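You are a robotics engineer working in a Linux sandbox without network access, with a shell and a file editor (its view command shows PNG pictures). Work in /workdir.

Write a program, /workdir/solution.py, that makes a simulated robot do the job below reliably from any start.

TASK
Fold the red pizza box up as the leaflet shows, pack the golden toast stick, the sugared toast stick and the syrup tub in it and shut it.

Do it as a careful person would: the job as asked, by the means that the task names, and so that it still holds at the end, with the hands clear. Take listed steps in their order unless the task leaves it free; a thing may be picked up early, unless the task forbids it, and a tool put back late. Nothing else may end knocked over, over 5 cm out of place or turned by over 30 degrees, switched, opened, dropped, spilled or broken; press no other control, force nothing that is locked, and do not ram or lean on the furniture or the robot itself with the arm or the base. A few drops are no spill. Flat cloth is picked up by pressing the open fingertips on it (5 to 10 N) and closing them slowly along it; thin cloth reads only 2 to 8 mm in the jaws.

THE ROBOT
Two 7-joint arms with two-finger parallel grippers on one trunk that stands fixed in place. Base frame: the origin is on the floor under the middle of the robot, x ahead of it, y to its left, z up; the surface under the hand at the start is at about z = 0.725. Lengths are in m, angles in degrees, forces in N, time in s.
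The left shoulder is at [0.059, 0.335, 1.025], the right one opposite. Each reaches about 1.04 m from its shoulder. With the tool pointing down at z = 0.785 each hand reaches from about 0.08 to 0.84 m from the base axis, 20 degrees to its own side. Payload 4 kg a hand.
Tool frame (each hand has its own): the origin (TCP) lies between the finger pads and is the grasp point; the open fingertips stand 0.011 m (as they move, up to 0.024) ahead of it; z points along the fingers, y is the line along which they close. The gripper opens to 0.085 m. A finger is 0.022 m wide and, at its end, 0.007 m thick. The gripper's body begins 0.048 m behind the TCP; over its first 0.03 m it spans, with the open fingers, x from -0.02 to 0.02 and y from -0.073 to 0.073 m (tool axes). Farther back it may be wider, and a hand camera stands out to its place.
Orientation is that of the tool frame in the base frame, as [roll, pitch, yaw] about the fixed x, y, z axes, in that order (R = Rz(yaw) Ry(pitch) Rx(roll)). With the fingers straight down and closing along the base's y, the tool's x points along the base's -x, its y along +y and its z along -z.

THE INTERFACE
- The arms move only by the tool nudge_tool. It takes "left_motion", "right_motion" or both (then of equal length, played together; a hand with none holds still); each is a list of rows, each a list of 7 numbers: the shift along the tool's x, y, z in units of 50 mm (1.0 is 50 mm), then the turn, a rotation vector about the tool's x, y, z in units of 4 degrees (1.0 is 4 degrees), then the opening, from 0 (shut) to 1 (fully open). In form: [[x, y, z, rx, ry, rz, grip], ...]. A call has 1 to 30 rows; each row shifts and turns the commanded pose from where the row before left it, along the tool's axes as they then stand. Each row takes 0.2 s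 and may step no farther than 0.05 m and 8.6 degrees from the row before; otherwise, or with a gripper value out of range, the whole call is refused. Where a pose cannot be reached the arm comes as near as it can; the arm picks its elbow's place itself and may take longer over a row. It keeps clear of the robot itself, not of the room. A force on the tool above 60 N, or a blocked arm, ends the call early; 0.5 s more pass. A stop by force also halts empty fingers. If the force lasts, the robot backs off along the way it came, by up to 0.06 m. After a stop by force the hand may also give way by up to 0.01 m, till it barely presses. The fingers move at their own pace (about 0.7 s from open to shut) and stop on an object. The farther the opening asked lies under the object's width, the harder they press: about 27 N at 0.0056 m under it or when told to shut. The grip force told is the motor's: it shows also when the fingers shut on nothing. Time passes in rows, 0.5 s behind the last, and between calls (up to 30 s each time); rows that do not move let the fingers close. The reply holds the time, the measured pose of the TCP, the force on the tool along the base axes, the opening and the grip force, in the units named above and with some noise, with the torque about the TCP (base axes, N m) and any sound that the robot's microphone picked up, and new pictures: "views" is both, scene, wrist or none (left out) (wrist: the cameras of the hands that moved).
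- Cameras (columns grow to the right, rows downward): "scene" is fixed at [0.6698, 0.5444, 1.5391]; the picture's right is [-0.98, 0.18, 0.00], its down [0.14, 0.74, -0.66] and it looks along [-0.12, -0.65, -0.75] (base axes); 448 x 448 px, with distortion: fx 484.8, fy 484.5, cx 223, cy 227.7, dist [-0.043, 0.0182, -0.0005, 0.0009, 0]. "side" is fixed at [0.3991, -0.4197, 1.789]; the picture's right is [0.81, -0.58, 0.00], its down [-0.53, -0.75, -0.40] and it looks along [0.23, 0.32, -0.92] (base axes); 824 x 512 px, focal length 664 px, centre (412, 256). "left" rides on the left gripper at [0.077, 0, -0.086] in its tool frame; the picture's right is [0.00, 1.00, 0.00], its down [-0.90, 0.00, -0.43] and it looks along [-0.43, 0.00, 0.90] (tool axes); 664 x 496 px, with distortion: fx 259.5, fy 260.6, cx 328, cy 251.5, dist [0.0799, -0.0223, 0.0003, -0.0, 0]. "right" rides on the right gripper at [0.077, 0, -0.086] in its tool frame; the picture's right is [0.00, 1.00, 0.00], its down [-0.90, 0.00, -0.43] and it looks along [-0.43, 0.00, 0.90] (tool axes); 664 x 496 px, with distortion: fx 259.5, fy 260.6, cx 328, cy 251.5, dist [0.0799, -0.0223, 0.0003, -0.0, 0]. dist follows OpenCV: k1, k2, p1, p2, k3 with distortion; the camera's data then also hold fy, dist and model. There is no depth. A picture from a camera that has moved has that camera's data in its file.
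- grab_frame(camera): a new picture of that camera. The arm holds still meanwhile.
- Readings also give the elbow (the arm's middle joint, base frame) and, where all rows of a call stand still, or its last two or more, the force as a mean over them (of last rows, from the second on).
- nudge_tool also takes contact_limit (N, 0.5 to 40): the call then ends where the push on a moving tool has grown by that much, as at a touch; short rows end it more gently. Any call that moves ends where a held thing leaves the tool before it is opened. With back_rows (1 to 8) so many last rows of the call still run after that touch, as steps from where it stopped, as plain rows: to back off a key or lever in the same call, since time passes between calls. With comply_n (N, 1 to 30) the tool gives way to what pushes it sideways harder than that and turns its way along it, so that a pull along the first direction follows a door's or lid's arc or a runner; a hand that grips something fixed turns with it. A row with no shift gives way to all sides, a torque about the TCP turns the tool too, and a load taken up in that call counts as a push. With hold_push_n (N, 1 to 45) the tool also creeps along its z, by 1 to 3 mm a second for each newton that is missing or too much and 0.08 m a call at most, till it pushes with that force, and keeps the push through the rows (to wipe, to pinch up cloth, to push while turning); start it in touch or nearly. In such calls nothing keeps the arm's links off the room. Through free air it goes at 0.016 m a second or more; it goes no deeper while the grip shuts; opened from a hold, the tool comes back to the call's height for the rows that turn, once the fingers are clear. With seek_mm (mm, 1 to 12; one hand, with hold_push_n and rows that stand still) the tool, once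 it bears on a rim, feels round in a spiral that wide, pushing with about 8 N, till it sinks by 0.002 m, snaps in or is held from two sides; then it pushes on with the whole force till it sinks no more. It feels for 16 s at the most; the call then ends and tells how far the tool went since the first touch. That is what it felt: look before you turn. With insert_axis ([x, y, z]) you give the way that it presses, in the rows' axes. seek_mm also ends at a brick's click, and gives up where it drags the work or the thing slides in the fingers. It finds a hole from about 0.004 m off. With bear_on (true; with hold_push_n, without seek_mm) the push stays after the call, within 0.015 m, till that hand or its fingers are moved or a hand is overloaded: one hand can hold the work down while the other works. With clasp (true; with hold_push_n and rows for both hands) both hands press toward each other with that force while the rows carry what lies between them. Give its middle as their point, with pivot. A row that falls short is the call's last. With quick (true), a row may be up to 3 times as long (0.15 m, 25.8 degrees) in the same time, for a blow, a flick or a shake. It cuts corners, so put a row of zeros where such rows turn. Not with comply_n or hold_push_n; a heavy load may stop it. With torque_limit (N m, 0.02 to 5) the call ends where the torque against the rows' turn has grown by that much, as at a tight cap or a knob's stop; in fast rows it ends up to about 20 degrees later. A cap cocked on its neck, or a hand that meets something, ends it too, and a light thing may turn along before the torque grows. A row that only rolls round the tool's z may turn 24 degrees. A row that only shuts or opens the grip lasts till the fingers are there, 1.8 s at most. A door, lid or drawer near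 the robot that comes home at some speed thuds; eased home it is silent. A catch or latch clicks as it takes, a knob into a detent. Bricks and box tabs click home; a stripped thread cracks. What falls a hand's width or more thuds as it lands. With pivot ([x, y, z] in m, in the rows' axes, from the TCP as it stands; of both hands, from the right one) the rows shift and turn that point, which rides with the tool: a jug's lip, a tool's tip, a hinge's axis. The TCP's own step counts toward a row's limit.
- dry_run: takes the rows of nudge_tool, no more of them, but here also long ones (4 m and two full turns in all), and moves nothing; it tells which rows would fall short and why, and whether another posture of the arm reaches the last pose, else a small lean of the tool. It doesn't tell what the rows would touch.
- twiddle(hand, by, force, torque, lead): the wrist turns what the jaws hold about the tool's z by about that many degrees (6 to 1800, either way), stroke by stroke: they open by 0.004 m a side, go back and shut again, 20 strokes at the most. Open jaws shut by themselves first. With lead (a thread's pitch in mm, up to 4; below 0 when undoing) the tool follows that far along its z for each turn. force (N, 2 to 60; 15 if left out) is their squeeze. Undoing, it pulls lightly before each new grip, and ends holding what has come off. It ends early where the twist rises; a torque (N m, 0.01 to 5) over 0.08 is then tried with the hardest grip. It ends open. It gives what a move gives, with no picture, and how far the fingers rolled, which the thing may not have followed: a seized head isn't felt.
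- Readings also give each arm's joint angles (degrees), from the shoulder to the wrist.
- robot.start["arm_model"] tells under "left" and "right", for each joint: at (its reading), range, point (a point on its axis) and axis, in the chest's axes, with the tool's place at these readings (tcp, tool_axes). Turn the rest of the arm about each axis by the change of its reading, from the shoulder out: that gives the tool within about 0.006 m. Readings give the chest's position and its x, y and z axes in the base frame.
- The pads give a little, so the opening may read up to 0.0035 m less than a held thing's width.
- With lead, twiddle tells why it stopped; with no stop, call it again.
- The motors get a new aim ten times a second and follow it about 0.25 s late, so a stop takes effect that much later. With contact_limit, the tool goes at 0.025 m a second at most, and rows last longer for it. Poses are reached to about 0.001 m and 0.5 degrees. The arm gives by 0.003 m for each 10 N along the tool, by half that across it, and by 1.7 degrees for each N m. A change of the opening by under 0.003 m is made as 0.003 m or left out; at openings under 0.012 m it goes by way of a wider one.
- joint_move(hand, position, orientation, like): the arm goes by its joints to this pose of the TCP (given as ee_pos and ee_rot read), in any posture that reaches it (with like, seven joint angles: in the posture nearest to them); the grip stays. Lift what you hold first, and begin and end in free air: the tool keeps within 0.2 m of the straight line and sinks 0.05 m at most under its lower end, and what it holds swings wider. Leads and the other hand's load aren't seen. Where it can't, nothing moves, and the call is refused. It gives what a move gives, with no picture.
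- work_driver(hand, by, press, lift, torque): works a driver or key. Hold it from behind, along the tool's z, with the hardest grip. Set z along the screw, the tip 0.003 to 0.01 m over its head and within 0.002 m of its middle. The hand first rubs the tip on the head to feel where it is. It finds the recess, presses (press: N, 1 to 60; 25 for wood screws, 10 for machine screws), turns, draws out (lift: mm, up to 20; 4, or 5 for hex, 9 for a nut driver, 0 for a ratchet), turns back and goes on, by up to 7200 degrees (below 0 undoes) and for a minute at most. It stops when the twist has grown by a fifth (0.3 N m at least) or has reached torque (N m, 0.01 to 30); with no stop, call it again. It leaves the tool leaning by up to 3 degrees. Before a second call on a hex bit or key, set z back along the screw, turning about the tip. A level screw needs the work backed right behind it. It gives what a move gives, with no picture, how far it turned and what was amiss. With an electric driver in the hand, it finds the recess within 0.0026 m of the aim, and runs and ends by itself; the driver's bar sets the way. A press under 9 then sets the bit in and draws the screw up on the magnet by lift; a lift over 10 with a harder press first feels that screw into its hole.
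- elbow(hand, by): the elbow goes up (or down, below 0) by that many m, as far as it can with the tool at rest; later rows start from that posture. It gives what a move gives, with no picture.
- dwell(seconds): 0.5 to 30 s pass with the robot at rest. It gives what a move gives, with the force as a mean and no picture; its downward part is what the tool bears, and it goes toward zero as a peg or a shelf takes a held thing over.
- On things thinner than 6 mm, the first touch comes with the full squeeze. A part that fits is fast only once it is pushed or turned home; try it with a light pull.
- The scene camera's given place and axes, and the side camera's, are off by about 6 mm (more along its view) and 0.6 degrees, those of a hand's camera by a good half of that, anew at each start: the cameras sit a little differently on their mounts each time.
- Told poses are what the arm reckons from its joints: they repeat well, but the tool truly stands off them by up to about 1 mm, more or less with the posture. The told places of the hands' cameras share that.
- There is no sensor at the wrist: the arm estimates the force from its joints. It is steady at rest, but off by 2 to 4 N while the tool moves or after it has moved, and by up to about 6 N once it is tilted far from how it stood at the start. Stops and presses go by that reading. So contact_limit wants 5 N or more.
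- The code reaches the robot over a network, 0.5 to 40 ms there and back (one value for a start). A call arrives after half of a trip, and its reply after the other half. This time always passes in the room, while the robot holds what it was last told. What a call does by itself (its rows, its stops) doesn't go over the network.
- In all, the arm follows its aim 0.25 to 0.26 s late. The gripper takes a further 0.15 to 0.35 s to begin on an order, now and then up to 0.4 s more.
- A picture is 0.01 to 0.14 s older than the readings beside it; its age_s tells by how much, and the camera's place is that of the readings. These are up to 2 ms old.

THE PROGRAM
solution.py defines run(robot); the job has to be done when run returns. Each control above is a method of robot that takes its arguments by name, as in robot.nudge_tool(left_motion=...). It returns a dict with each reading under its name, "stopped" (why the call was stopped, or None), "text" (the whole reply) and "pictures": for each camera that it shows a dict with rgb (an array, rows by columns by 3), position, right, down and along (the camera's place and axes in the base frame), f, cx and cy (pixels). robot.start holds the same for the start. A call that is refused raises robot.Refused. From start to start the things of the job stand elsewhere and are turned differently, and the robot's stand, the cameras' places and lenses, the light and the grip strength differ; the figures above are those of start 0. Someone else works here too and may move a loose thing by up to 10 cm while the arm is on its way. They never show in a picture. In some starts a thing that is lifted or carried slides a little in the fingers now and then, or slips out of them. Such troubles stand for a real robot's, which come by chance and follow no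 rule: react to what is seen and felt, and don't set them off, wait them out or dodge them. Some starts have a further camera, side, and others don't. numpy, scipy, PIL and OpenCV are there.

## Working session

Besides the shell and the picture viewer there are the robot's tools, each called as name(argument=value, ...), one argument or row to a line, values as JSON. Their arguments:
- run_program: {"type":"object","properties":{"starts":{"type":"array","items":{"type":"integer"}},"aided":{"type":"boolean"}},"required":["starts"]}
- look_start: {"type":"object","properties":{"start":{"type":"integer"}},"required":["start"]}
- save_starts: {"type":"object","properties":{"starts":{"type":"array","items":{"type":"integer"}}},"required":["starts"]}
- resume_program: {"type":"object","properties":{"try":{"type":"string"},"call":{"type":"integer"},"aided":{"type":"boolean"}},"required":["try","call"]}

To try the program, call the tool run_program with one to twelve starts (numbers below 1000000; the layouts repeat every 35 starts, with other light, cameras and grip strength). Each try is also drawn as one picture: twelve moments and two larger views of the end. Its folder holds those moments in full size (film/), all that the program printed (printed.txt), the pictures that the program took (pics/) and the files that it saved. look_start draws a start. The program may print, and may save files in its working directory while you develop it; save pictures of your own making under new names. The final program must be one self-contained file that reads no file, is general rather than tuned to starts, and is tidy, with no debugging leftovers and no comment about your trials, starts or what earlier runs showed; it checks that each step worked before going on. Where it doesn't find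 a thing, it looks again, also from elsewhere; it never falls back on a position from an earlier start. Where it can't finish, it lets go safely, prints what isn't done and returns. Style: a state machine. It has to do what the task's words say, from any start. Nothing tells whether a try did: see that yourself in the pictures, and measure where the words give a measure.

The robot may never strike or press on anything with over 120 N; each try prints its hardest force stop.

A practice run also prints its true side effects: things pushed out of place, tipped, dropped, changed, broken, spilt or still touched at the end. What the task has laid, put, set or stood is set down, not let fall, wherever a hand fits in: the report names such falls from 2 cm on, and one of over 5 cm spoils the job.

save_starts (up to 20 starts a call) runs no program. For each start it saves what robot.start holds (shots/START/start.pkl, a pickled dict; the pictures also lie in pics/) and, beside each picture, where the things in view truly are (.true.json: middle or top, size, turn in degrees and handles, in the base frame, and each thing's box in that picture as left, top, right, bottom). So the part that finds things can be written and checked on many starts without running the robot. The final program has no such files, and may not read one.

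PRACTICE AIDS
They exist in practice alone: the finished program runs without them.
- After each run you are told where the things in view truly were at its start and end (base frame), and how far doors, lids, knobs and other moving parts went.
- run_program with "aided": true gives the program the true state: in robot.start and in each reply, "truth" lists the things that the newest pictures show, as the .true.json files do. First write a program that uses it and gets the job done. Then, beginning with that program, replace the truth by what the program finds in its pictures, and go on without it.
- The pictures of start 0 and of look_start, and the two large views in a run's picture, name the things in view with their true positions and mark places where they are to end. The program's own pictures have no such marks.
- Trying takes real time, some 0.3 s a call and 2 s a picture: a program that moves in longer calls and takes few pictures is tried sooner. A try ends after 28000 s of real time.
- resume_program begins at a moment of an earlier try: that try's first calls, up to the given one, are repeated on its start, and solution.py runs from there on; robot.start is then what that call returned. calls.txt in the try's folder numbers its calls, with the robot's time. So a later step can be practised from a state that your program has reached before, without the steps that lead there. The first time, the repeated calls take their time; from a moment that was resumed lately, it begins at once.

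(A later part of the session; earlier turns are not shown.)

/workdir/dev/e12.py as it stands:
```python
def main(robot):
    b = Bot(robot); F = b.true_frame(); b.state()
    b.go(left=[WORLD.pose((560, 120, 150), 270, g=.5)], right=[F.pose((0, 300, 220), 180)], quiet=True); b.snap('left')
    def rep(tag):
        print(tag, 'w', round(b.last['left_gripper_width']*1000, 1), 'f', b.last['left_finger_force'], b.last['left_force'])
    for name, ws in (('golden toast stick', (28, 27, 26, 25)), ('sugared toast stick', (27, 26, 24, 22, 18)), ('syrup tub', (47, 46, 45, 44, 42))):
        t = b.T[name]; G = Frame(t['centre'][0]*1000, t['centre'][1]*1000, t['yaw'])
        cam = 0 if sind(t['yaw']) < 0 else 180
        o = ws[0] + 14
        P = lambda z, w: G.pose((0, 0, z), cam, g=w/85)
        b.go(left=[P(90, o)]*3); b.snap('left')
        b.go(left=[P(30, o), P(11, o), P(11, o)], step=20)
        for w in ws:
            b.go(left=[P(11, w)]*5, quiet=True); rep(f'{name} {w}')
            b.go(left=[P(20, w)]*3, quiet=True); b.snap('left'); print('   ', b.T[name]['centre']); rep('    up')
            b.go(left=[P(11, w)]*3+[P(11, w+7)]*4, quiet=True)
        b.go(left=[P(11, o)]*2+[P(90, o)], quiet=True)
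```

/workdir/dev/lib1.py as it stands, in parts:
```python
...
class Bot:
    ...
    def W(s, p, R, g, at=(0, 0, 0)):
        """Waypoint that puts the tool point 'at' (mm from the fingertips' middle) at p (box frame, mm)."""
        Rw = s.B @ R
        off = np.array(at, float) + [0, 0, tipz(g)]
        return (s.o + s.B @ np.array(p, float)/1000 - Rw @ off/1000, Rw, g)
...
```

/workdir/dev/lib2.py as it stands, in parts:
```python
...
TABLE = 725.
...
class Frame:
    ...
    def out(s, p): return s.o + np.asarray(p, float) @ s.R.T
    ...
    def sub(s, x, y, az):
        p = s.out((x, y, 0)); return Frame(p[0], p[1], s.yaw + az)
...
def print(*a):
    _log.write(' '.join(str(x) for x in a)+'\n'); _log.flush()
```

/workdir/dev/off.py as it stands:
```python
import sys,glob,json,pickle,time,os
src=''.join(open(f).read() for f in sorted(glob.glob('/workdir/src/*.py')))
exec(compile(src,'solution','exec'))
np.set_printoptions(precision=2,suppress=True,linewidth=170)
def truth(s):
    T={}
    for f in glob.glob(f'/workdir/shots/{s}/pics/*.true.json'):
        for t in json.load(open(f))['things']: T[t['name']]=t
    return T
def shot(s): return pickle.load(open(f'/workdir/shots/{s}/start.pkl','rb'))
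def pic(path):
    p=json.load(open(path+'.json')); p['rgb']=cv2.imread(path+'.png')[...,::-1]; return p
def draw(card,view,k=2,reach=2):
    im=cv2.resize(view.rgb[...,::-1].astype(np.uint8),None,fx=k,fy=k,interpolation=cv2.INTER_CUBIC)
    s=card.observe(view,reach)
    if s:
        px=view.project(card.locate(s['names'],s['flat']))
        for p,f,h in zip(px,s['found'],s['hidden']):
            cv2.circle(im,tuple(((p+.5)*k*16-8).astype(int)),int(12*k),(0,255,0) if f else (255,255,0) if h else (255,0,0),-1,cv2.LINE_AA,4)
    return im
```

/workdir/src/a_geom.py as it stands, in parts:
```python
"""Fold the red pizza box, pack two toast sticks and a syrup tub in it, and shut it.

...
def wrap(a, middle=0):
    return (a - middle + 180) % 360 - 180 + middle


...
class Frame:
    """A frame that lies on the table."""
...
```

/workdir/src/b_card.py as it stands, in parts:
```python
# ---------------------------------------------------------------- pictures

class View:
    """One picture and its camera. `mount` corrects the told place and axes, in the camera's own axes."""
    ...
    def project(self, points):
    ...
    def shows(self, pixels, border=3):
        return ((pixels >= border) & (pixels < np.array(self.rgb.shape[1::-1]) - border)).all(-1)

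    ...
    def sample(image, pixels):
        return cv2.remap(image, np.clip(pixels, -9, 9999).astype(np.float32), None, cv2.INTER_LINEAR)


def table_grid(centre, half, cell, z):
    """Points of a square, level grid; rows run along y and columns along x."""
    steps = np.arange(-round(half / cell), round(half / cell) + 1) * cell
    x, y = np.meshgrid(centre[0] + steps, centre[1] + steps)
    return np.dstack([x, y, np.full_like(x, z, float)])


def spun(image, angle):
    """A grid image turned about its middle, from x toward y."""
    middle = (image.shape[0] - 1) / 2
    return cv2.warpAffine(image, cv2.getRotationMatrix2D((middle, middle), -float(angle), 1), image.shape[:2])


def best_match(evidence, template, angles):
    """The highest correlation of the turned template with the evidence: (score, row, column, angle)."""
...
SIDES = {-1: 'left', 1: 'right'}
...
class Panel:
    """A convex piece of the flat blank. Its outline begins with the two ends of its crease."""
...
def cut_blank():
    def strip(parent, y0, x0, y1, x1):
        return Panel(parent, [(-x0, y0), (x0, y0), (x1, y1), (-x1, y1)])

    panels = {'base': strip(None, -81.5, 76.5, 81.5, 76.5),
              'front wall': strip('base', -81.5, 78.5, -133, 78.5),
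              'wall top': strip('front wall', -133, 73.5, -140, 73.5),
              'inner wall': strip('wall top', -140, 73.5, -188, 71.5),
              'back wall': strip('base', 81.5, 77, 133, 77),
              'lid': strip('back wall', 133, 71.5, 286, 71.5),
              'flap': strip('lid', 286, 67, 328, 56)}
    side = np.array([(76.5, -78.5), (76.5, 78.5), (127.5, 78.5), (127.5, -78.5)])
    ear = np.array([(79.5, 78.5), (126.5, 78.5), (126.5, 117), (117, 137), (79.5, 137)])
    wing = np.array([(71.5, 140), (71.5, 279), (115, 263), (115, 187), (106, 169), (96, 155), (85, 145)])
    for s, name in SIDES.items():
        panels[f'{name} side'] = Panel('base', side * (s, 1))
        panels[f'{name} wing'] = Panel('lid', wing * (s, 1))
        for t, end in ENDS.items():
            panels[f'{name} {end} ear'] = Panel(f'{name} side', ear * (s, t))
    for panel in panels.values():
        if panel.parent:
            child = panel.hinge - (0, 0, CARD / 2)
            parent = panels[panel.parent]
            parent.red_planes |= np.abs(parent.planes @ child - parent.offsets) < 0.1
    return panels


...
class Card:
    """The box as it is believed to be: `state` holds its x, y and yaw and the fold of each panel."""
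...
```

```bash
cd /workdir; grep -l 'upper arm leant' runs/*/log.txt runs/*/printed.txt 2>/dev/null | tr '\n' ' '; grep -h -B2 -A3 'out of reach' runs/*/log.txt runs/*/printed.txt 2>/dev/null | cut -c1-260 | tail -50; grep -n -A8 "def nudge" runs/029_start26/*.py | head -14; ls runs/029_start26
```

```text
runs/006_start24/log.txt runs/010_start24/log.txt chest axes: [[1.0, 0.0, 0.0], [0.0, 1.0, 0.0], [0.0, 0.0, 1.0]]
--
right_joint angles: [15.8, 67.7, -71.9, 2.5, 74.6, 100.4, 162.8]
right_elbow: [0.435, -0.2338, 1.1902]
right hand out of reach, approached as far as the arm can: row 4 (row 4: joint 4 at its end (1 is at the shoulder); short by 0.018 m and 1.0 degrees)
right joints allow a turn about the tool's z of: [330.0, -10.0]
chest position: [-0.0001, -0.0, 1.0248]
chest axes: [[1.0, 0.0, 0.0], [0.0, 1.0, 0.0], [0.0, 0.0, 1.0]]
--
right_joint angles: [15.9, 68.0, -71.7, 1.6, 74.6, 99.1, 163.4]
right_elbow: [0.4349, -0.233, 1.1879]
right hand out of reach, approached as far as the arm can: row 1 (row 1: joint 4 at its end (1 is at the shoulder); short by 0.03 m and 2.0 degrees)
right joints allow a turn about the tool's z of: [330.0, -10.0]
chest position: [-0.0001, -0.0, 1.0248]
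chest axes: [[1.0, 0.0, 0.0], [0.0, 1.0, 0.0], [0.0, 0.0, 1.0]]
--
right_joint angles: [15.1, 67.9, -71.3, 2.6, 74.6, 97.6, 163.4]
right_elbow: [0.4369, -0.238, 1.1891]
right hand out of reach, approached as far as the arm can: row 1 (row 1: joint 4 at its end (1 is at the shoulder); short by 0.025 m and 1.0 degrees)
right joints allow a turn about the tool's z of: [330.0, -10.0]
chest position: [-0.0001, -0.0001, 1.0248]
chest axes: [[1.0, 0.0, 0.0], [0.0, 1.0, 0.0001], [0.0, -0.0001, 1.0]]
--
right_joint angles: [10.4, 71.8, -69.5, 2.1, 73.4, 84.5, 168.1]
right_elbow: [0.4531, -0.268, 1.1618]
right hand out of reach, approached as far as the arm can: row 3 (row 3: joint 4 at its end (1 is at the shoulder); short by 0.021 m and 1.0 degrees)
right joints allow a turn about the tool's z of: [340.0, -10.0]
chest position: [-0.0001, -0.0, 1.0248]
chest axes: [[1.0, 0.0, 0.0], [0.0, 1.0, 0.0], [0.0, 0.0, 1.0]]
--
right_joint angles: [11.4, 72.4, -69.0, 1.1, 73.7, 83.1, 168.1]
right_elbow: [0.4529, -0.2599, 1.158]
right hand out of reach, approached as far as the arm can: row 1 (row 1: joint 4 at its end (1 is at the shoulder); short by 0.024 m and 2.0 degrees)
right joints allow a turn about the tool's z of: [340.0, -10.0]
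chest position: [-0.0001, -0.0, 1.0248]
chest axes: [[1.0, 0.0, 0.0], [0.0, 1.0, 0.0], [0.0, 0.0, 1.0]]
--
right_joint angles: [11.9, 72.6, -68.6, 1.7, 73.6, 81.8, 166.9]
right_elbow: [0.4531, -0.257, 1.156]
right hand out of reach, approached as far as the arm can: row 1 (row 1: joint 4 at its end (1 is at the shoulder); short by 0.025 m and 1.0 degrees)
right joints allow a turn about the tool's z of: [340.0, -10.0]
chest position: [-0.0001, -0.0, 1.0248]
chest axes: [[1.0, 0.0, 0.0], [0.0, 1.0, 0.0], [0.0, 0.0, 1.0]]
--
right_joint angles: [11.9, 72.6, -68.6, 1.7, 73.6, 81.8, 166.9]
right_elbow: [0.4531, -0.257, 1.156]
right hand out of reach, approached as far as the arm can: row 1 (row 1: joint 4 at its end (1 is at the shoulder); short by 0.025 m and 1.0 degrees)
right joints allow a turn about the tool's z of: [340.0, -10.0]
chest position: [-0.0001, -0.0, 1.0248]
chest axes: [[1.0, 0.0, 0.0], [0.0, 1.0, 0.0], [0.0, 0.0, 1.0]]
253:def nudge(b, h, s, y=-60, cam=180, lean=0, toward=0):
254-    P = lambda x, z: b.F.pose((x*s, y, z), cam, lean, toward)
255-    b.go(**{h: [P(120, 85), P(120, 35)]}, quiet=True)
256-    b.go(**{h: [P(100, 35), P(89-7, 35)]}, step=10); b.state('nudge', 'LS RS')
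257-    b.go(**{h: [P(100, 35), P(105, 85)]}, step=20, quiet=True); b.state('', 'LS RS LFE RFE')
258-def main(robot):
259-    b = Bot(robot); F = b.true_frame(); b.state()
260-    b.go(left=[F.pose((0,-250,220), -90)], right=[F.pose((-100,30,200), -90, g=.5)])
261-    b.snap('right')
calls.txt
film
film.png
log.txt
pics
printed.txt
solution.py
```

```bash
cd /workdir; grep -h -B3 -m1 -A2 'upper arm leant' runs/006_start24/log.txt | cut -c1-300; grep -h -B4 -m1 -A2 'upper arm leant' runs/010_start24/log.txt | cut -c1-300; grep -h ' q \[' runs/029_start26/log.txt | sed 's/ err.* q / /' | awk 'NR%2==0' | head -40
```

```text
   !! ["stopped in row 13 (right hand): the force on the tool changed by as much as was asked; the commanded pose now lies on the row's line, as far along as the tool got"]
lean y 35 0 z 2.22 f 0.5 then z 2.17 f 5.8 0.0
   !! ['right hand out of reach, approached as far as the arm can: row 3 (row 3: joint 4 at its end (1 is at the shoulder); short by 0.002 m and 4.0 degrees)']
   !! ['the right upper arm leant on something, up to 67 N', 'hardest press of base, trunk or arm so far: 67 N', 'stops so far: 1', 'stopped in row 11 (right hand): the arm was blocked (upper arm on something outside); the commanded pose is now the measured one']
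   !! ['the right upper arm leant on something, up to 32 N', 'hardest press of base, trunk or arm so far: 67 N', 'stops so far: 1']
lean y 50 0 z 25.43 f 1.4 then z 22.63 f 1.2 0.0
[14] r tip [-81.3  -0.3  38. ] err [ 0.3 -0.3  0.3] 0.1 F [-1.6  0.3 -1.9] w 0.0591 q [-22, 59, -54, 92, 50, 55, 134]
    45 box [0.56, -0.15, 0.726] 91.0 tilt 0 LS=1
    released box [0.56, -0.15, 0.726] 91.0 tilt 0 LS=1
side0
   !! ['right hand out of reach, approached as far as the arm can: row 9 (row 9: joint 7 at its end (1 is at the shoulder); short by 0.003 m and 7.0 degrees)', 'the right upper arm leant on something, up to 26 N', 'stopped in row 9 (right hand): the arm was blocked (upper arm on something outside); 
   !! ['the right upper arm leant on something, up to 55 N', 'stopped in row 2 (right hand): the arm was blocked (upper arm on something outside); the commanded pose is now the measured one']
z0 88.69431751807899
[2] r tip [-99.5  30.4 198.3] [3, 52, -31, 50, 24, 83, 67]
[8] l tip [45.6 -7.8  7.4] [27, 56, -13, 85, -35, 25, -94]
[9] r tip [-122.5    7.7   37.1] [12, 60, -12, 57, 12, 62, -20]
[13] r tip [-59.6   5.8  24.7] [11, 54, -12, 74, 13, 52, -24]
[18] r tip [-25.4  45.5  23.4] [-3, 54, -31, 84, 32, 52, 52]
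[23] l tip [-45.2  -7.5   7.5] [29, 61, -9, 71, -32, 35, -98]
[25] r tip [137.3   5.   -0.1] [-7, 49, -46, 123, 61, 37, 97]
[29] r tip [57.4  5.3 24.8] [-12, 52, -50, 108, 54, 48, 114]
[34] l tip [  1.7 -28.9   7.5] [28, 57, -12, 82, -33, 28, -95]
[39] r tip [-48.   47.   12.6] [6, 49, -9, 90, 11, 42, -19]
[46] l tip [ 50.2 -46.5  15.8] [44, 59, -10, 64, 10, 58, -56]
[52] l tip [-47.3 -46.3  15.6] [34, 61, -12, 62, 7, 47, -45]
[60] r tip [-0.3 30.9  5.8] [-3, 47, -5, 101, -29, 35, -64]
[62] r tip [-0.6 30.8  5.7] [-2, 47, -5, 101, -28, 35, -64]
[66] l tip [  1.4 -69.3  87.2] [48, 55, 11, 57, -10, 68, -131]
[70] l tip [   1.6 -145.5   79.2] [15, 46, -24, 89, 0, 36, -33]
[72] l tip [  1.6 -93.5  86.1] [22, 48, -22, 82, 0, 40, -38]
[74] l tip [  1.3 -71.   73.3] [24, 51, -21, 79, 0, 39, -39]
[76] l tip [  1.2 -61.2  54. ] [26, 53, -20, 78, 1, 38, -40]
[78] l tip [  1.1 -61.2  42.2] [32, 55, -14, 71, 4, 46, -45]
[81] l tip [  1.1 -61.5  26. ] [38, 59, -10, 62, 6, 56, -49]
[83] l tip [ -0.5 -62.1  13.5] [41, 62, -8, 58, 8, 60, -51]
[85] l tip [ -0.2 -64.5  11.5] [41, 62, -7, 59, 7, 60, -51]
[87] l tip [  0.7 -70.2  10.6] [40, 61, -7, 61, 7, 58, -51]
[89] l tip [ -1.  -77.2 100.3] [40, 54, -8, 58, 6, 67, -50]
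```

```bash
cd /workdir; python - <<'E'
s=open('src/b_card.py').read()
s=s.replace("(126.5, 78.5), (126.5, 117), (117, 137)","(125.7, 78.5), (125.7, 117), (116.3, 137.2)").replace("(79.5, 137)]","(79.5, 137.2)]")
s=s.replace("[(71.5, 140), (71.5, 279), (115, 263), (115, 187), (106, 169), (96, 155), (85, 145)]","[(71.5, 139), (71.5, 279), (115, 263), (115, 187), (106, 169), (96, 154.4), (85, 144)]")
s=s.replace("    for s, name in SIDES.items():\n","    tab = np.array([(25, -188), (59, -188), (57, -191), (27, -191)])\n    for s, name in SIDES.items():\n        panels[f'{name} tab'] = Panel('inner wall', tab * (s, 1))\n")
open('src/b_card.py','w').write(s)
E
cat > src/c_food.py <<'E'
# ---------------------------------------------------------------- the food and its slate

class Thing:
    """Something known by its outline, its height, and its warmth and brightness against the table's wood."""

    def __init__(self, name, length, width, height, warmth, brightness, grip=0):
        self.name, self.length, self.width, self.height, self.grip = name, length, width, height, grip
        self.warmth, self.brightness = warmth, brightness
        self.round = length == width

    def inside(self, x, y, margin=0):
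        if self.round:
            return np.hypot(x, y) < self.width / 2 + margin
        return (np.abs(x) < self.length / 2 + margin) & (np.abs(y) < self.width / 2 + margin)

    def likeness(self, view):
        """How much each pixel looks like this thing, from 0 to 1."""
        r, g, b = cv2.split(cv2.GaussianBlur(view.rgb, (0, 0), 1.0) + 5)
        warmth, brightness = np.log(r / b), np.log(r + g + b)
        wood = (np.abs(view.red_share) < 0.06) & (warmth > 0.3) & (r > 70)
        if not wood.any():
            return np.zeros_like(r)
        like = np.clip((0.16 - view.red_share) / 0.05, 0, 1)
        for value, (low, high) in ((warmth, self.warmth), (brightness, self.brightness)):
            value = value - np.median(value[wood])
            like *= np.clip(np.minimum(value - low, high - value) / 0.12 + 0.5, 0, 1)
        return like

    def find(self, view, centre, half, floor):
        """The thing's frame and how well it matches, if it lies `floor` above the table, near `centre`."""
        like = self.likeness(view)
        z = TABLE + floor + self.height * (1 if self.round else 0.5)
        cell = 2 if self.length < 150 else 4
        grid = table_grid(centre, half + self.length / 2, cell, z)
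        x, y, _ = np.moveaxis(table_grid((0, 0), self.length * 0.6 + 20, cell, 0), -1, 0)
        body, ring = self.inside(x, y, -1), self.inside(x, y, 13) & ~self.inside(x, y, 5)
        template = (body / body.sum() - ring / ring.sum()).astype(np.float32)
        evidence = view.sample(like, view.project(grid))
        score, row, column, yaw = best_match(evidence, template, [0] if self.round else range(0, 180, 4))
        frame = Frame(*grid[row, column, :2], yaw)
        if self.grip:
            own = table_grid((0, 0), self.length / 2 + 8, 1, z - TABLE)
            for _ in range(3):
                mass = view.sample(like, view.project(frame.out(own))) * self.inside(own[..., 0], own[..., 1], 7)
                m = cv2.moments((mass > 0.5).astype(np.uint8))
                if m['m00']:
                    twist = 0 if self.round else np.degrees(np.arctan2(2 * m['mu11'], m['mu20'] - m['mu02'])) / 2
                    frame = frame.sub(m['m10'] / m['m00'] + own[0, 0, 0], m['m01'] / m['m00'] + own[0, 0, 1], twist)
        return frame, score


SLATE = Thing('slate', 200, 120, 8, (-2, -0.42), (-1.25, -0.05))
GOLDEN = Thing('golden toast stick', 94, 27, 20, (0.3, 9), (-0.9, 9), grip=24)
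SUGARED = Thing('sugared toast stick', 94, 27, 20, (-0.62, -0.12), (-0.12, 9), grip=24)
TUB = Thing('syrup tub', 46, 46, 28, (-2, -0.3), (0.05, 9), grip=41)


E
cat > tmp/t.py <<'E'
exec(open('/workdir/dev/off.py').read())
ims=[]
for s in range(35):
    d=shot(s); T=truth(s); V=View('left',d['pictures']['left']); out=[]
    r, g, b = cv2.split(cv2.GaussianBlur(V.rgb, (0, 0), 1.0) + 5); W,B=np.log(r / b), np.log(r + g + b)
    wood = (np.abs(V.red_share) < 0.06) & (W > 0.3) & (r > 70); W=W-np.median(W[wood]); B=B-np.median(B[wood])
    for th in (GOLDEN,SUGARED,TUB):
        t=T[th.name]; f,sc=th.find(V,(600,120),260,8)
        e=f.origin[:2]-np.array(t['centre'][:2])*1000
        px=V.project(f.out([[(x,y,8+th.height) for x in range(-14,15,2) for y in range(-8,9,2)]]))
        out.append(f"{sc:.2f} {e.round()} {0 if th.round else wrap(2*(f.yaw-t['yaw']))/2:.0f} w{np.median(V.sample(W,px)):.2f} b{np.median(V.sample(B,px)):.2f}")
    f,sc=SLATE.find(V,(600,120),260,0); t=T['sugared toast stick']
    px=V.project(f.out([[(x,y,8) for x in range(-90,91,5) for y in range(-50,51,5)]]))
    print(s,' | '.join(out),'|',round(sc,2),(f.origin[:2]-np.array(t['centre'][:2])*1000).round(),wrap(2*(f.yaw-t['yaw']-95))/2,f"w{np.median(V.sample(W,px)):.2f} b{np.median(V.sample(B,px)):.2f}")
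E
python tmp/t.py
```

```text
0 0.70 [-1.  4.] 1 w0.34 b-0.02 | 0.97 [ 1. -2.] -1 w-0.21 b0.21 | 0.81 [-2.  1.] 0 w-0.30 b0.20 | 0.32 [1. 6.] 0.0 w-0.39 b-0.43
1 0.65 [-5.  7.] -2 w0.31 b0.13 | 0.99 [ 4. -2.] 0 w-0.31 b0.35 | 0.95 [-2. -1.] 0 w-0.38 b0.36 | 0.49 [ 3. -3.] 0.0 w-0.42 b-0.31
2 0.98 [-1. -4.] 0 w0.47 b0.14 | 0.74 [ 6. -8.] -0 w-0.16 b0.38 | 0.91 [-1. -4.] 0 w-0.38 b0.47 | 0.5 [ 3. -3.] -2.0 w-0.45 b-0.39
3 0.47 [-15.  29.] 6 w0.37 b0.13 | 0.94 [-1.  3.] -0 w-0.22 b0.35 | 0.98 [-5.  5.] 0 w-0.42 b0.45 | 0.43 [-12.   4.] -1.0 w-0.44 b-0.40
4 0.71 [2. 6.] -1 w0.37 b0.05 | 0.97 [ 8. -2.] 0 w-0.29 b0.27 | 0.93 [ 4. -1.] 0 w-0.38 b0.28 | 0.51 [10. -2.] 2.0 w-0.43 b-0.43
5 0.73 [-4. 15.] 3 w0.41 b0.05 | 0.96 [ 5. -9.] 0 w-0.30 b0.26 | 0.97 [-3.  0.] 0 w-0.46 b0.34 | 0.43 [0. 1.] -3.0 w-0.41 b-0.45
6 0.65 [-7.  0.] 2 w0.32 b0.14 | 0.99 [ 1. -1.] 0 w-0.29 b0.36 | 0.86 [-7.  1.] 0 w-0.34 b0.35 | 0.5 [-1.  4.] -2.0 w-0.43 b-0.29
7 0.46 [308. 229.] -85 w0.43 b-0.13 | 0.98 [9. 1.] -0 w-0.43 b0.28 | 1.00 [5. 2.] 0 w-0.43 b0.27 | 0.47 [10.  5.] 1.0 w-0.44 b-0.24
8 0.69 [-0. -6.] 5 w0.33 b0.08 | 0.97 [5. 1.] 1 w-0.26 b0.30 | 0.79 [-1.  2.] 0 w-0.32 b0.34 | 0.42 [-12.  -1.] 1.0 w-0.40 b-0.33
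9 0.45 [-5. -6.] 9 w0.23 b0.12 | 0.96 [ 7. -0.] 0 w-0.34 b0.30 | 1.00 [-1. -0.] 0 w-0.45 b0.35 | 0.32 [-13.   4.] -1.0 w-0.39 b-0.30
10 0.94 [-2. -2.] 2 w0.42 b0.15 | 0.74 [ 354. -220.] -14 w-0.32 b0.29 | 0.96 [-1. -0.] 0 w-0.43 b0.31 | 0.4 [-9.  1.] 2.0 w-0.43 b-0.49
11 0.96 [ 4. -1.] 1 w0.46 b0.06 | 0.81 [8. 0.] 1 w-0.17 b0.32 | 0.90 [4. 2.] 0 w-0.40 b0.45 | 0.48 [-6.  4.] 1.0 w-0.45 b-0.37
12 0.75 [1. 1.] -2 w0.33 b0.21 | 0.99 [ 6. -7.] -1 w-0.27 b0.40 | 1.00 [ 2. -4.] 0 w-0.45 b0.46 | 0.49 [ 5. -8.] 0.0 w-0.44 b-0.30
13 0.68 [-3. -3.] 1 w0.33 b0.15 | 0.99 [ 2. -7.] 0 w-0.31 b0.37 | 1.00 [-2. -2.] 0 w-0.48 b0.42 | 0.55 [ 2. -1.] -2.0 w-0.50 b-0.32
14 0.72 [  1. -16.] 6 w0.35 b0.09 | 0.89 [ 4. -4.] 0 w-0.20 b0.32 | 0.88 [-5. -3.] 0 w-0.37 b0.43 | 0.44 [-12.  -5.] 2.0 w-0.42 b-0.39
15 0.93 [-8.  1.] 1 w0.41 b0.05 | 0.81 [-3. -0.] -1 w-0.18 b0.30 | 0.90 [-6.  3.] 0 w-0.41 b0.43 | 0.51 [-13.   0.] -1.0 w-0.47 b-0.42
16 0.90 [-4. -5.] 3 w0.43 b0.05 | 0.88 [ 0. -1.] 0 w-0.17 b0.29 | 0.99 [-4. -1.] 0 w-0.51 b0.49 | 0.51 [-10.  -4.] 2.0 w-0.49 b-0.36
17 0.33 [ 97. 151.] 47 w0.30 b-0.27 | 0.98 [ 4. -2.] 1 w-0.39 b0.29 | 0.89 [-1.  2.] 0 w-0.37 b0.27 | 0.36 [-4. -3.] 1.0 w-0.41 b-0.34
18 0.50 [-2.  5.] 1 w0.27 b0.20 | 0.98 [ 5. -0.] 1 w-0.31 b0.40 | 0.89 [-1.  2.] 0 w-0.35 b0.40 | 0.55 [5. 4.] -2.0 w-0.49 b-0.26
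19 1.00 [-1.  4.] 1 w0.48 b0.12 | 0.83 [2. 3.] 0 w-0.17 b0.39 | 0.91 [-3.  4.] 0 w-0.38 b0.35 | 0.47 [-15.   2.] 2.0 w-0.44 b-0.36
20 0.96 [0. 1.] 0 w0.44 b0.15 | 0.88 [ 6. -1.] 0 w-0.19 b0.35 | 0.98 [2. 1.] 0 w-0.44 b0.52 | 0.53 [7. 0.] -1.0 w-0.48 b-0.36
21 0.86 [-1.  2.] 2 w0.37 b0.07 | 0.94 [2. 0.] 1 w-0.21 b0.31 | 0.98 [2. 3.] 0 w-0.44 b0.43 | 0.52 [-7.  3.] 1.0 w-0.49 b-0.33
22 0.98 [-4. -6.] 1 w0.44 b0.14 | 0.98 [-2. -5.] 1 w-0.26 b0.39 | 1.00 [-4. -3.] 0 w-0.61 b0.54 | 0.54 [-7.  1.] 2.0 w-0.51 b-0.39
23 0.43 [-1. 23.] 13 w0.42 b0.10 | 0.95 [-2. -4.] 1 w-0.20 b0.34 | 0.92 [-7. -1.] 0 w-0.42 b0.50 | 0.44 [-10.  -2.] 1.0 w-0.41 b-0.37
24 0.83 [-3.  6.] -0 w0.36 b0.14 | 0.96 [-1.  1.] -0 w-0.20 b0.38 | 0.99 [-3.  3.] 0 w-0.45 b0.47 | 0.57 [1. 3.] -1.0 w-0.51 b-0.38
25 0.94 [10.  0.] -0 w0.41 b-0.07 | 0.95 [12.  2.] -0 w-0.24 b0.11 | 0.90 [2. 4.] 0 w-0.37 b0.28 | 0.34 [-8.  6.] 0.0 w-0.34 b-0.46
26 0.98 [-5. -1.] -0 w0.42 b0.13 | 0.83 [ 0. -4.] -1 w-0.18 b0.36 | 0.62 [ 132. -215.] 0 w-0.35 b0.22 | 0.52 [-1.  0.] -2.0 w-0.46 b-0.40
27 0.76 [ 2. -9.] 4 w0.37 b0.12 | 0.97 [ 5. -4.] 1 w-0.27 b0.34 | 0.87 [-1. -3.] 0 w-0.36 b0.37 | 0.48 [-7. -5.] 1.0 w-0.41 b-0.32
28 0.34 [287. 181.] 11 w0.32 b-0.10 | 0.98 [ 8. -4.] -0 w-0.42 b0.32 | 1.00 [ 2. -2.] 0 w-0.48 b0.33 | 0.51 [0. 1.] 1.0 w-0.47 b-0.25
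29 0.56 [-9. -0.] 2 w0.28 b0.16 | 0.96 [-5. -3.] 1 w-0.26 b0.32 | 0.92 [-8. -2.] 0 w-0.40 b0.32 | 0.5 [-12.   1.] 1.0 w-0.46 b-0.40
30 0.92 [-1. -5.] 0 w0.41 b0.08 | 0.88 [ 2. -5.] -0 w-0.18 b0.29 | 0.90 [-2. -4.] 0 w-0.37 b0.33 | 0.46 [-4. -8.] 1.0 w-0.44 b-0.40
31 0.83 [-3. -1.] 4 w0.34 b0.09 | 0.93 [ 9. -1.] 0 w-0.22 b0.21 | 0.95 [-1.  1.] 0 w-0.42 b0.34 | 0.29 [6. 3.] 1.0 w-0.29 b-0.47
32 0.80 [-1.  5.] -0 w0.35 b0.07 | 0.97 [ 5. -3.] -0 w-0.25 b0.28 | 0.89 [-2.  2.] 0 w-0.39 b0.32 | 0.46 [ 4. -1.] 0.0 w-0.41 b-0.45
33 0.97 [ 1. -1.] 1 w0.41 b0.08 | 0.84 [ 4. -3.] 1 w-0.17 b0.34 | 0.98 [1. 1.] 0 w-0.44 b0.52 | 0.52 [-7.  0.] 3.0 w-0.49 b-0.37
34 0.97 [-1. -2.] 1 w0.45 b0.06 | 0.97 [ 6. -5.] -0 w-0.23 b0.34 | 0.98 [-0. -1.] 0 w-0.45 b0.42 | 0.49 [5. 0.] 2.0 w-0.46 b-0.37
```

```bash
cd /workdir; cat > src/c_food.py <<'E'
# ---------------------------------------------------------------- the food

SLATE = 8.0


class Food:
    """A thing to pack. It stands out from slate, wood and red card by its `tint`, a weighting of log R, G and B."""

    def __init__(self, name, size, tint, seen_at, grip, berth, push=0):
        self.name, (self.length, self.width, self.height) = name, size
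        self.tint, self.seen_at = np.float32(tint), seen_at
        self.grip, self.berth, self.push = grip, berth, push
        self.round = self.length == self.width
        self.frame, self.floor = None, SLATE

    def beyond(self, grid):
        """How far each point of a grid in the thing's own frame lies outside its outline."""
        x, y = np.abs(grid[..., 0]), np.abs(grid[..., 1])
        return np.hypot(x, y) - self.width / 2 if self.round else np.maximum(x - self.length / 2, y - self.width / 2)

    def find(self, view, centre, half):
        """Seek the thing within `half` of `centre`: a patch of its shape with more of its tint than all four sides."""
        logs = np.log(cv2.GaussianBlur(view.rgb, (0, 0), 0.8) + 8)
        tint = logs @ self.tint
        grid = table_grid(centre, half + self.length / 2 + 12, 2, TABLE + self.floor + self.seen_at)
        pixels = view.project(grid)
        evidence = np.where(view.shows(pixels), view.sample(tint, pixels), tint.max())
        own = table_grid((0, 0), self.length / 2 + 16, 2, 0)
        x, y, gap = own[..., 0] / self.length, own[..., 1] / self.width, self.beyond(own)
        ring = (gap > 4) & (gap < 11)
        masks = [gap < -2] + [ring & (side > np.abs(other)) for side, other in ((x, y), (-x, y), (y, x), (-y, x))]
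        masks = [(mask / mask.sum()).astype(np.float32) for mask in masks]
        found = []
        for yaw in [0] if self.round else range(0, 180, 5):
            inside, *sides = (cv2.filter2D(evidence, -1, spun(mask, yaw)) for mask in masks)
            spread = np.sqrt(np.maximum(cv2.filter2D(evidence ** 2, -1, spun(masks[0], yaw)) - inside ** 2, 0))
            contrast = inside - np.max(sides, 0) - spread
            contrast[np.abs(grid[..., :2] - centre[:2]).max(-1) > half] = -1
            row, column = np.unravel_index(contrast.argmax(), contrast.shape)
            found.append((contrast[row, column], row, column, yaw))
        self.contrast, row, column, yaw = max(found)
        if self.contrast < 0.12:
            return False
        self.frame = Frame(*grid[row, column, :2], yaw)
        self.centre_on(view, tint)
        self.feel_floor(view, logs)
        return True

    def centre_on(self, view, tint):
        own = table_grid((0, 0), self.length / 2 + 12, 1, self.floor + self.seen_at)
        gap = self.beyond(own)
        for _ in range(3):
            values = view.sample(tint, view.project(self.frame.out(own)))
            level = 0.6 * np.median(values[gap < -3]) + 0.4 * np.median(values[(gap > 4) & (gap < 11)])
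            m = cv2.moments(((values > level) & (gap < 5)).astype(np.uint8))
            if m['m00']:
                twist = 0 if self.round else np.degrees(np.arctan2(2 * m['mu11'], m['mu20'] - m['mu02'])) / 2
                self.frame = self.frame.sub(*(own[0, 0, :2] + np.array([m['m10'], m['m01']]) / m['m00']), twist)

    def feel_floor(self, view, logs):
        """Tell from the colour round the thing whether it lies on red card, on the slate or on the table."""
        own = table_grid((0, 0), self.length / 2 + 14, 2, self.floor)
        pixels = view.project(self.frame.out(own))
        ring = (self.beyond(own) > 6) & (self.beyond(own) < 14)
        warmth = logs[..., 0] - logs[..., 2]
        wood = np.median(warmth[(warmth > 0.25) & (view.red_share < 0.1)])
        if np.median(view.sample(view.red_share, pixels)[ring]) > 0.15:
            self.floor = CARD
        else:
            self.floor = SLATE if np.median(view.sample(warmth, pixels)[ring]) < wood - 0.18 else 0.0


def order_of_food():
    """The food in packing order, each with its gentle grip and its berth along the box's x."""
    return [Food('golden toast stick', (94, 27, 20), (0, 1, -1), 12, grip=24, berth=-28),
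            Food('sugared toast stick', (94, 27, 20), (0, 0, 1), 19, grip=24, berth=14, push=-19),
            Food('syrup tub', (46, 46, 28), (0, 0, 1), 28, grip=41, berth=37)]


E
cat > tmp/t.py <<'E'
exec(open('/workdir/dev/off.py').read())
for s in range(35):
    d=shot(s); T=truth(s); out=[]; t0=time.time()
    m={c:np.zeros(6) for c in ('left','right')}; V=[View(c,d['pictures'][c],m[c]) for c in m]
    t=T['red pizza box']; card=Card(t['centre'][0]*1000,t['centre'][1]*1000,t['yaw']); card.fit(V,mounts=list(m.values()))
    for th in order_of_food():
        t=T[th.name]; ok=th.find(V[0],np.array((600,120)),240)
        if ok:
            e=th.frame.origin[:2]-np.array(t['centre'][:2])*1000
            out.append(f"{th.contrast:.2f} {e.round()} {0 if th.round else wrap(2*(th.frame.yaw-t['yaw']))/2:.0f} f{th.floor:.0f}")
        else: out.append(f'{th.contrast:.2f} none')
    print(s,' | '.join(out),round(time.time()-t0,1))
E
python tmp/t.py
```

```text
0 0.21 [1. 1.] -1 f8 | 0.64 [-1.  0.] -0 f8 | 0.53 [-0.  2.] 0 f8 3.9
1 0.51 [-1. -2.] 1 f8 | 0.55 [-1. -2.] 1 f8 | 0.57 [-2. -1.] 0 f8 3.7
2 0.34 [-2. -2.] 1 f8 | 0.53 [-2. -1.] 0 f8 | 0.74 [-3. -1.] 0 f8 3.9
3 0.07 none | 0.52 [-0.  2.] 0 f8 | 0.69 [0. 1.] 0 f8 3.8
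4 0.53 [0. 1.] 1 f8 | 0.64 [210. -98.] 53 f0 | 0.57 [1. 1.] 0 f8 4.0
5 0.08 none | 0.34 [ 42. 161.] 51 f0 | 0.57 [-3.  0.] 0 f8 4.0
6 0.23 [-1.  0.] 1 f8 | 0.71 [174. -96.] 16 f0 | 0.47 [-3.  2.] 0 f8 4.1
7 0.30 [4. 0.] 0 f8 | 0.44 [4. 1.] -0 f8 | 0.40 [4. 1.] 0 f8 4.2
8 0.23 [-1. -0.] 3 f8 | 0.54 [-1.  0.] 0 f8 | 0.52 [-0.  1.] 0 f8 4.1
9 0.09 none | 0.58 [2. 2.] -0 f8 | 0.64 [1. 1.] 0 f8 4.4
10 0.43 [1. 1.] 1 f8 | 0.60 [ 252. -200.] 45 f0 | 0.84 [1. 1.] 0 f8 4.0
11 0.43 [ 3. -1.] 1 f8 | 0.51 [3. 1.] 0 f8 | 0.69 [4. 1.] 0 f8 4.1
12 0.51 [-0. -0.] -1 f8 | 0.53 [-1. -1.] -1 f8 | 0.78 [ 0. -1.] 0 f8 4.3
13 0.28 [-1. -3.] 1 f8 | 0.48 [-2. -1.] 0 f8 | 0.68 [-2. -0.] 0 f8 4.1
14 0.23 [-4. -4.] 3 f8 | 0.42 [-4. -1.] -0 f8 | 0.69 [-4. -2.] 0 f8 4.1
15 0.31 [-4. -1.] 1 f8 | 0.50 [-4. -1.] -0 f8 | 0.64 [-3. -0.] 0 f8 4.0
16 0.52 [-3. -1.] -0 f8 | 0.56 [ 278. -163.] 50 f8 | 0.73 [-3. -0.] 0 f8 4.1
17 0.11 none | 0.58 [4. 0.] 1 f8 | 0.45 [2. 1.] 0 f8 4.3
18 0.40 [2. 1.] 1 f8 | 0.68 [208. -44.] 50 f8 | 0.52 [122. -39.] 0 f8 4.1
19 0.44 [0. 2.] 1 f8 | 0.57 [-0.  2.] -0 f8 | 0.63 [-0.  2.] 0 f8 4.2
20 0.57 [0. 0.] 0 f8 | 0.54 [118. 315.] -35 f0 | 0.55 [1. 1.] 0 f8 4.1
21 0.42 [1. 1.] 1 f8 | 0.41 [0. 1.] 0 f8 | 0.61 [1. 2.] 0 f8 4.0
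22 0.59 [-3. -4.] 1 f8 | 0.54 [-2. -2.] 1 f8 | 0.92 [-3. -2.] 0 f8 4.1
23 0.11 none | 0.57 [-4. -2.] 1 f8 | 0.70 [-4. -2.] 0 f8 4.1
24 0.44 [0. 0.] -0 f8 | 0.51 [-0.  0.] 0 f8 | 0.71 [-0.  0.] 0 f8 4.0
25 0.18 [ 3. -1.] 7 f8 | 0.59 [2. 1.] -0 f8 | 0.75 [1. 0.] 0 f8 4.0
26 0.31 [ 1. -1.] 0 f8 | 0.53 [1. 1.] -0 f8 | 0.40 [ 142. -216.] 0 f0 4.0
27 0.30 [-5. -2.] 2 f8 | 0.50 [-4. -1.] 0 f8 | 0.55 [-4. -1.] 0 f8 4.0
28 0.19 [1. 1.] -1 f8 | 0.42 [-0.  2.] 0 f8 | 0.51 [-1.  2.] 0 f8 4.1
29 0.42 [-2. -1.] 1 f8 | 0.57 [-3. -3.] 1 f8 | 0.71 [-3. -1.] 0 f8 4.0
30 0.34 [-1. -3.] 0 f8 | 0.66 [-2. -2.] -0 f8 | 0.60 [-2. -2.] 0 f8 3.9
31 0.31 [-2. -0.] 2 f8 | 0.46 [-1.  1.] 0 f8 | 0.79 [-2.  1.] 0 f8 4.1
32 0.31 [ 1. -2.] 1 f8 | 0.53 [ 2. -2.] 0 f8 | 0.62 [-0. -3.] 0 f8 4.0
33 0.33 [ 4. -0.] 1 f8 | 0.53 [3. 1.] 0 f8 | 0.73 [3. 1.] 0 f8 4.0
34 0.31 [ 1. -2.] 1 f8 | 0.56 [ 0. -1.] 1 f8 | 0.66 [-1. -0.] 0 f8 4.2
```

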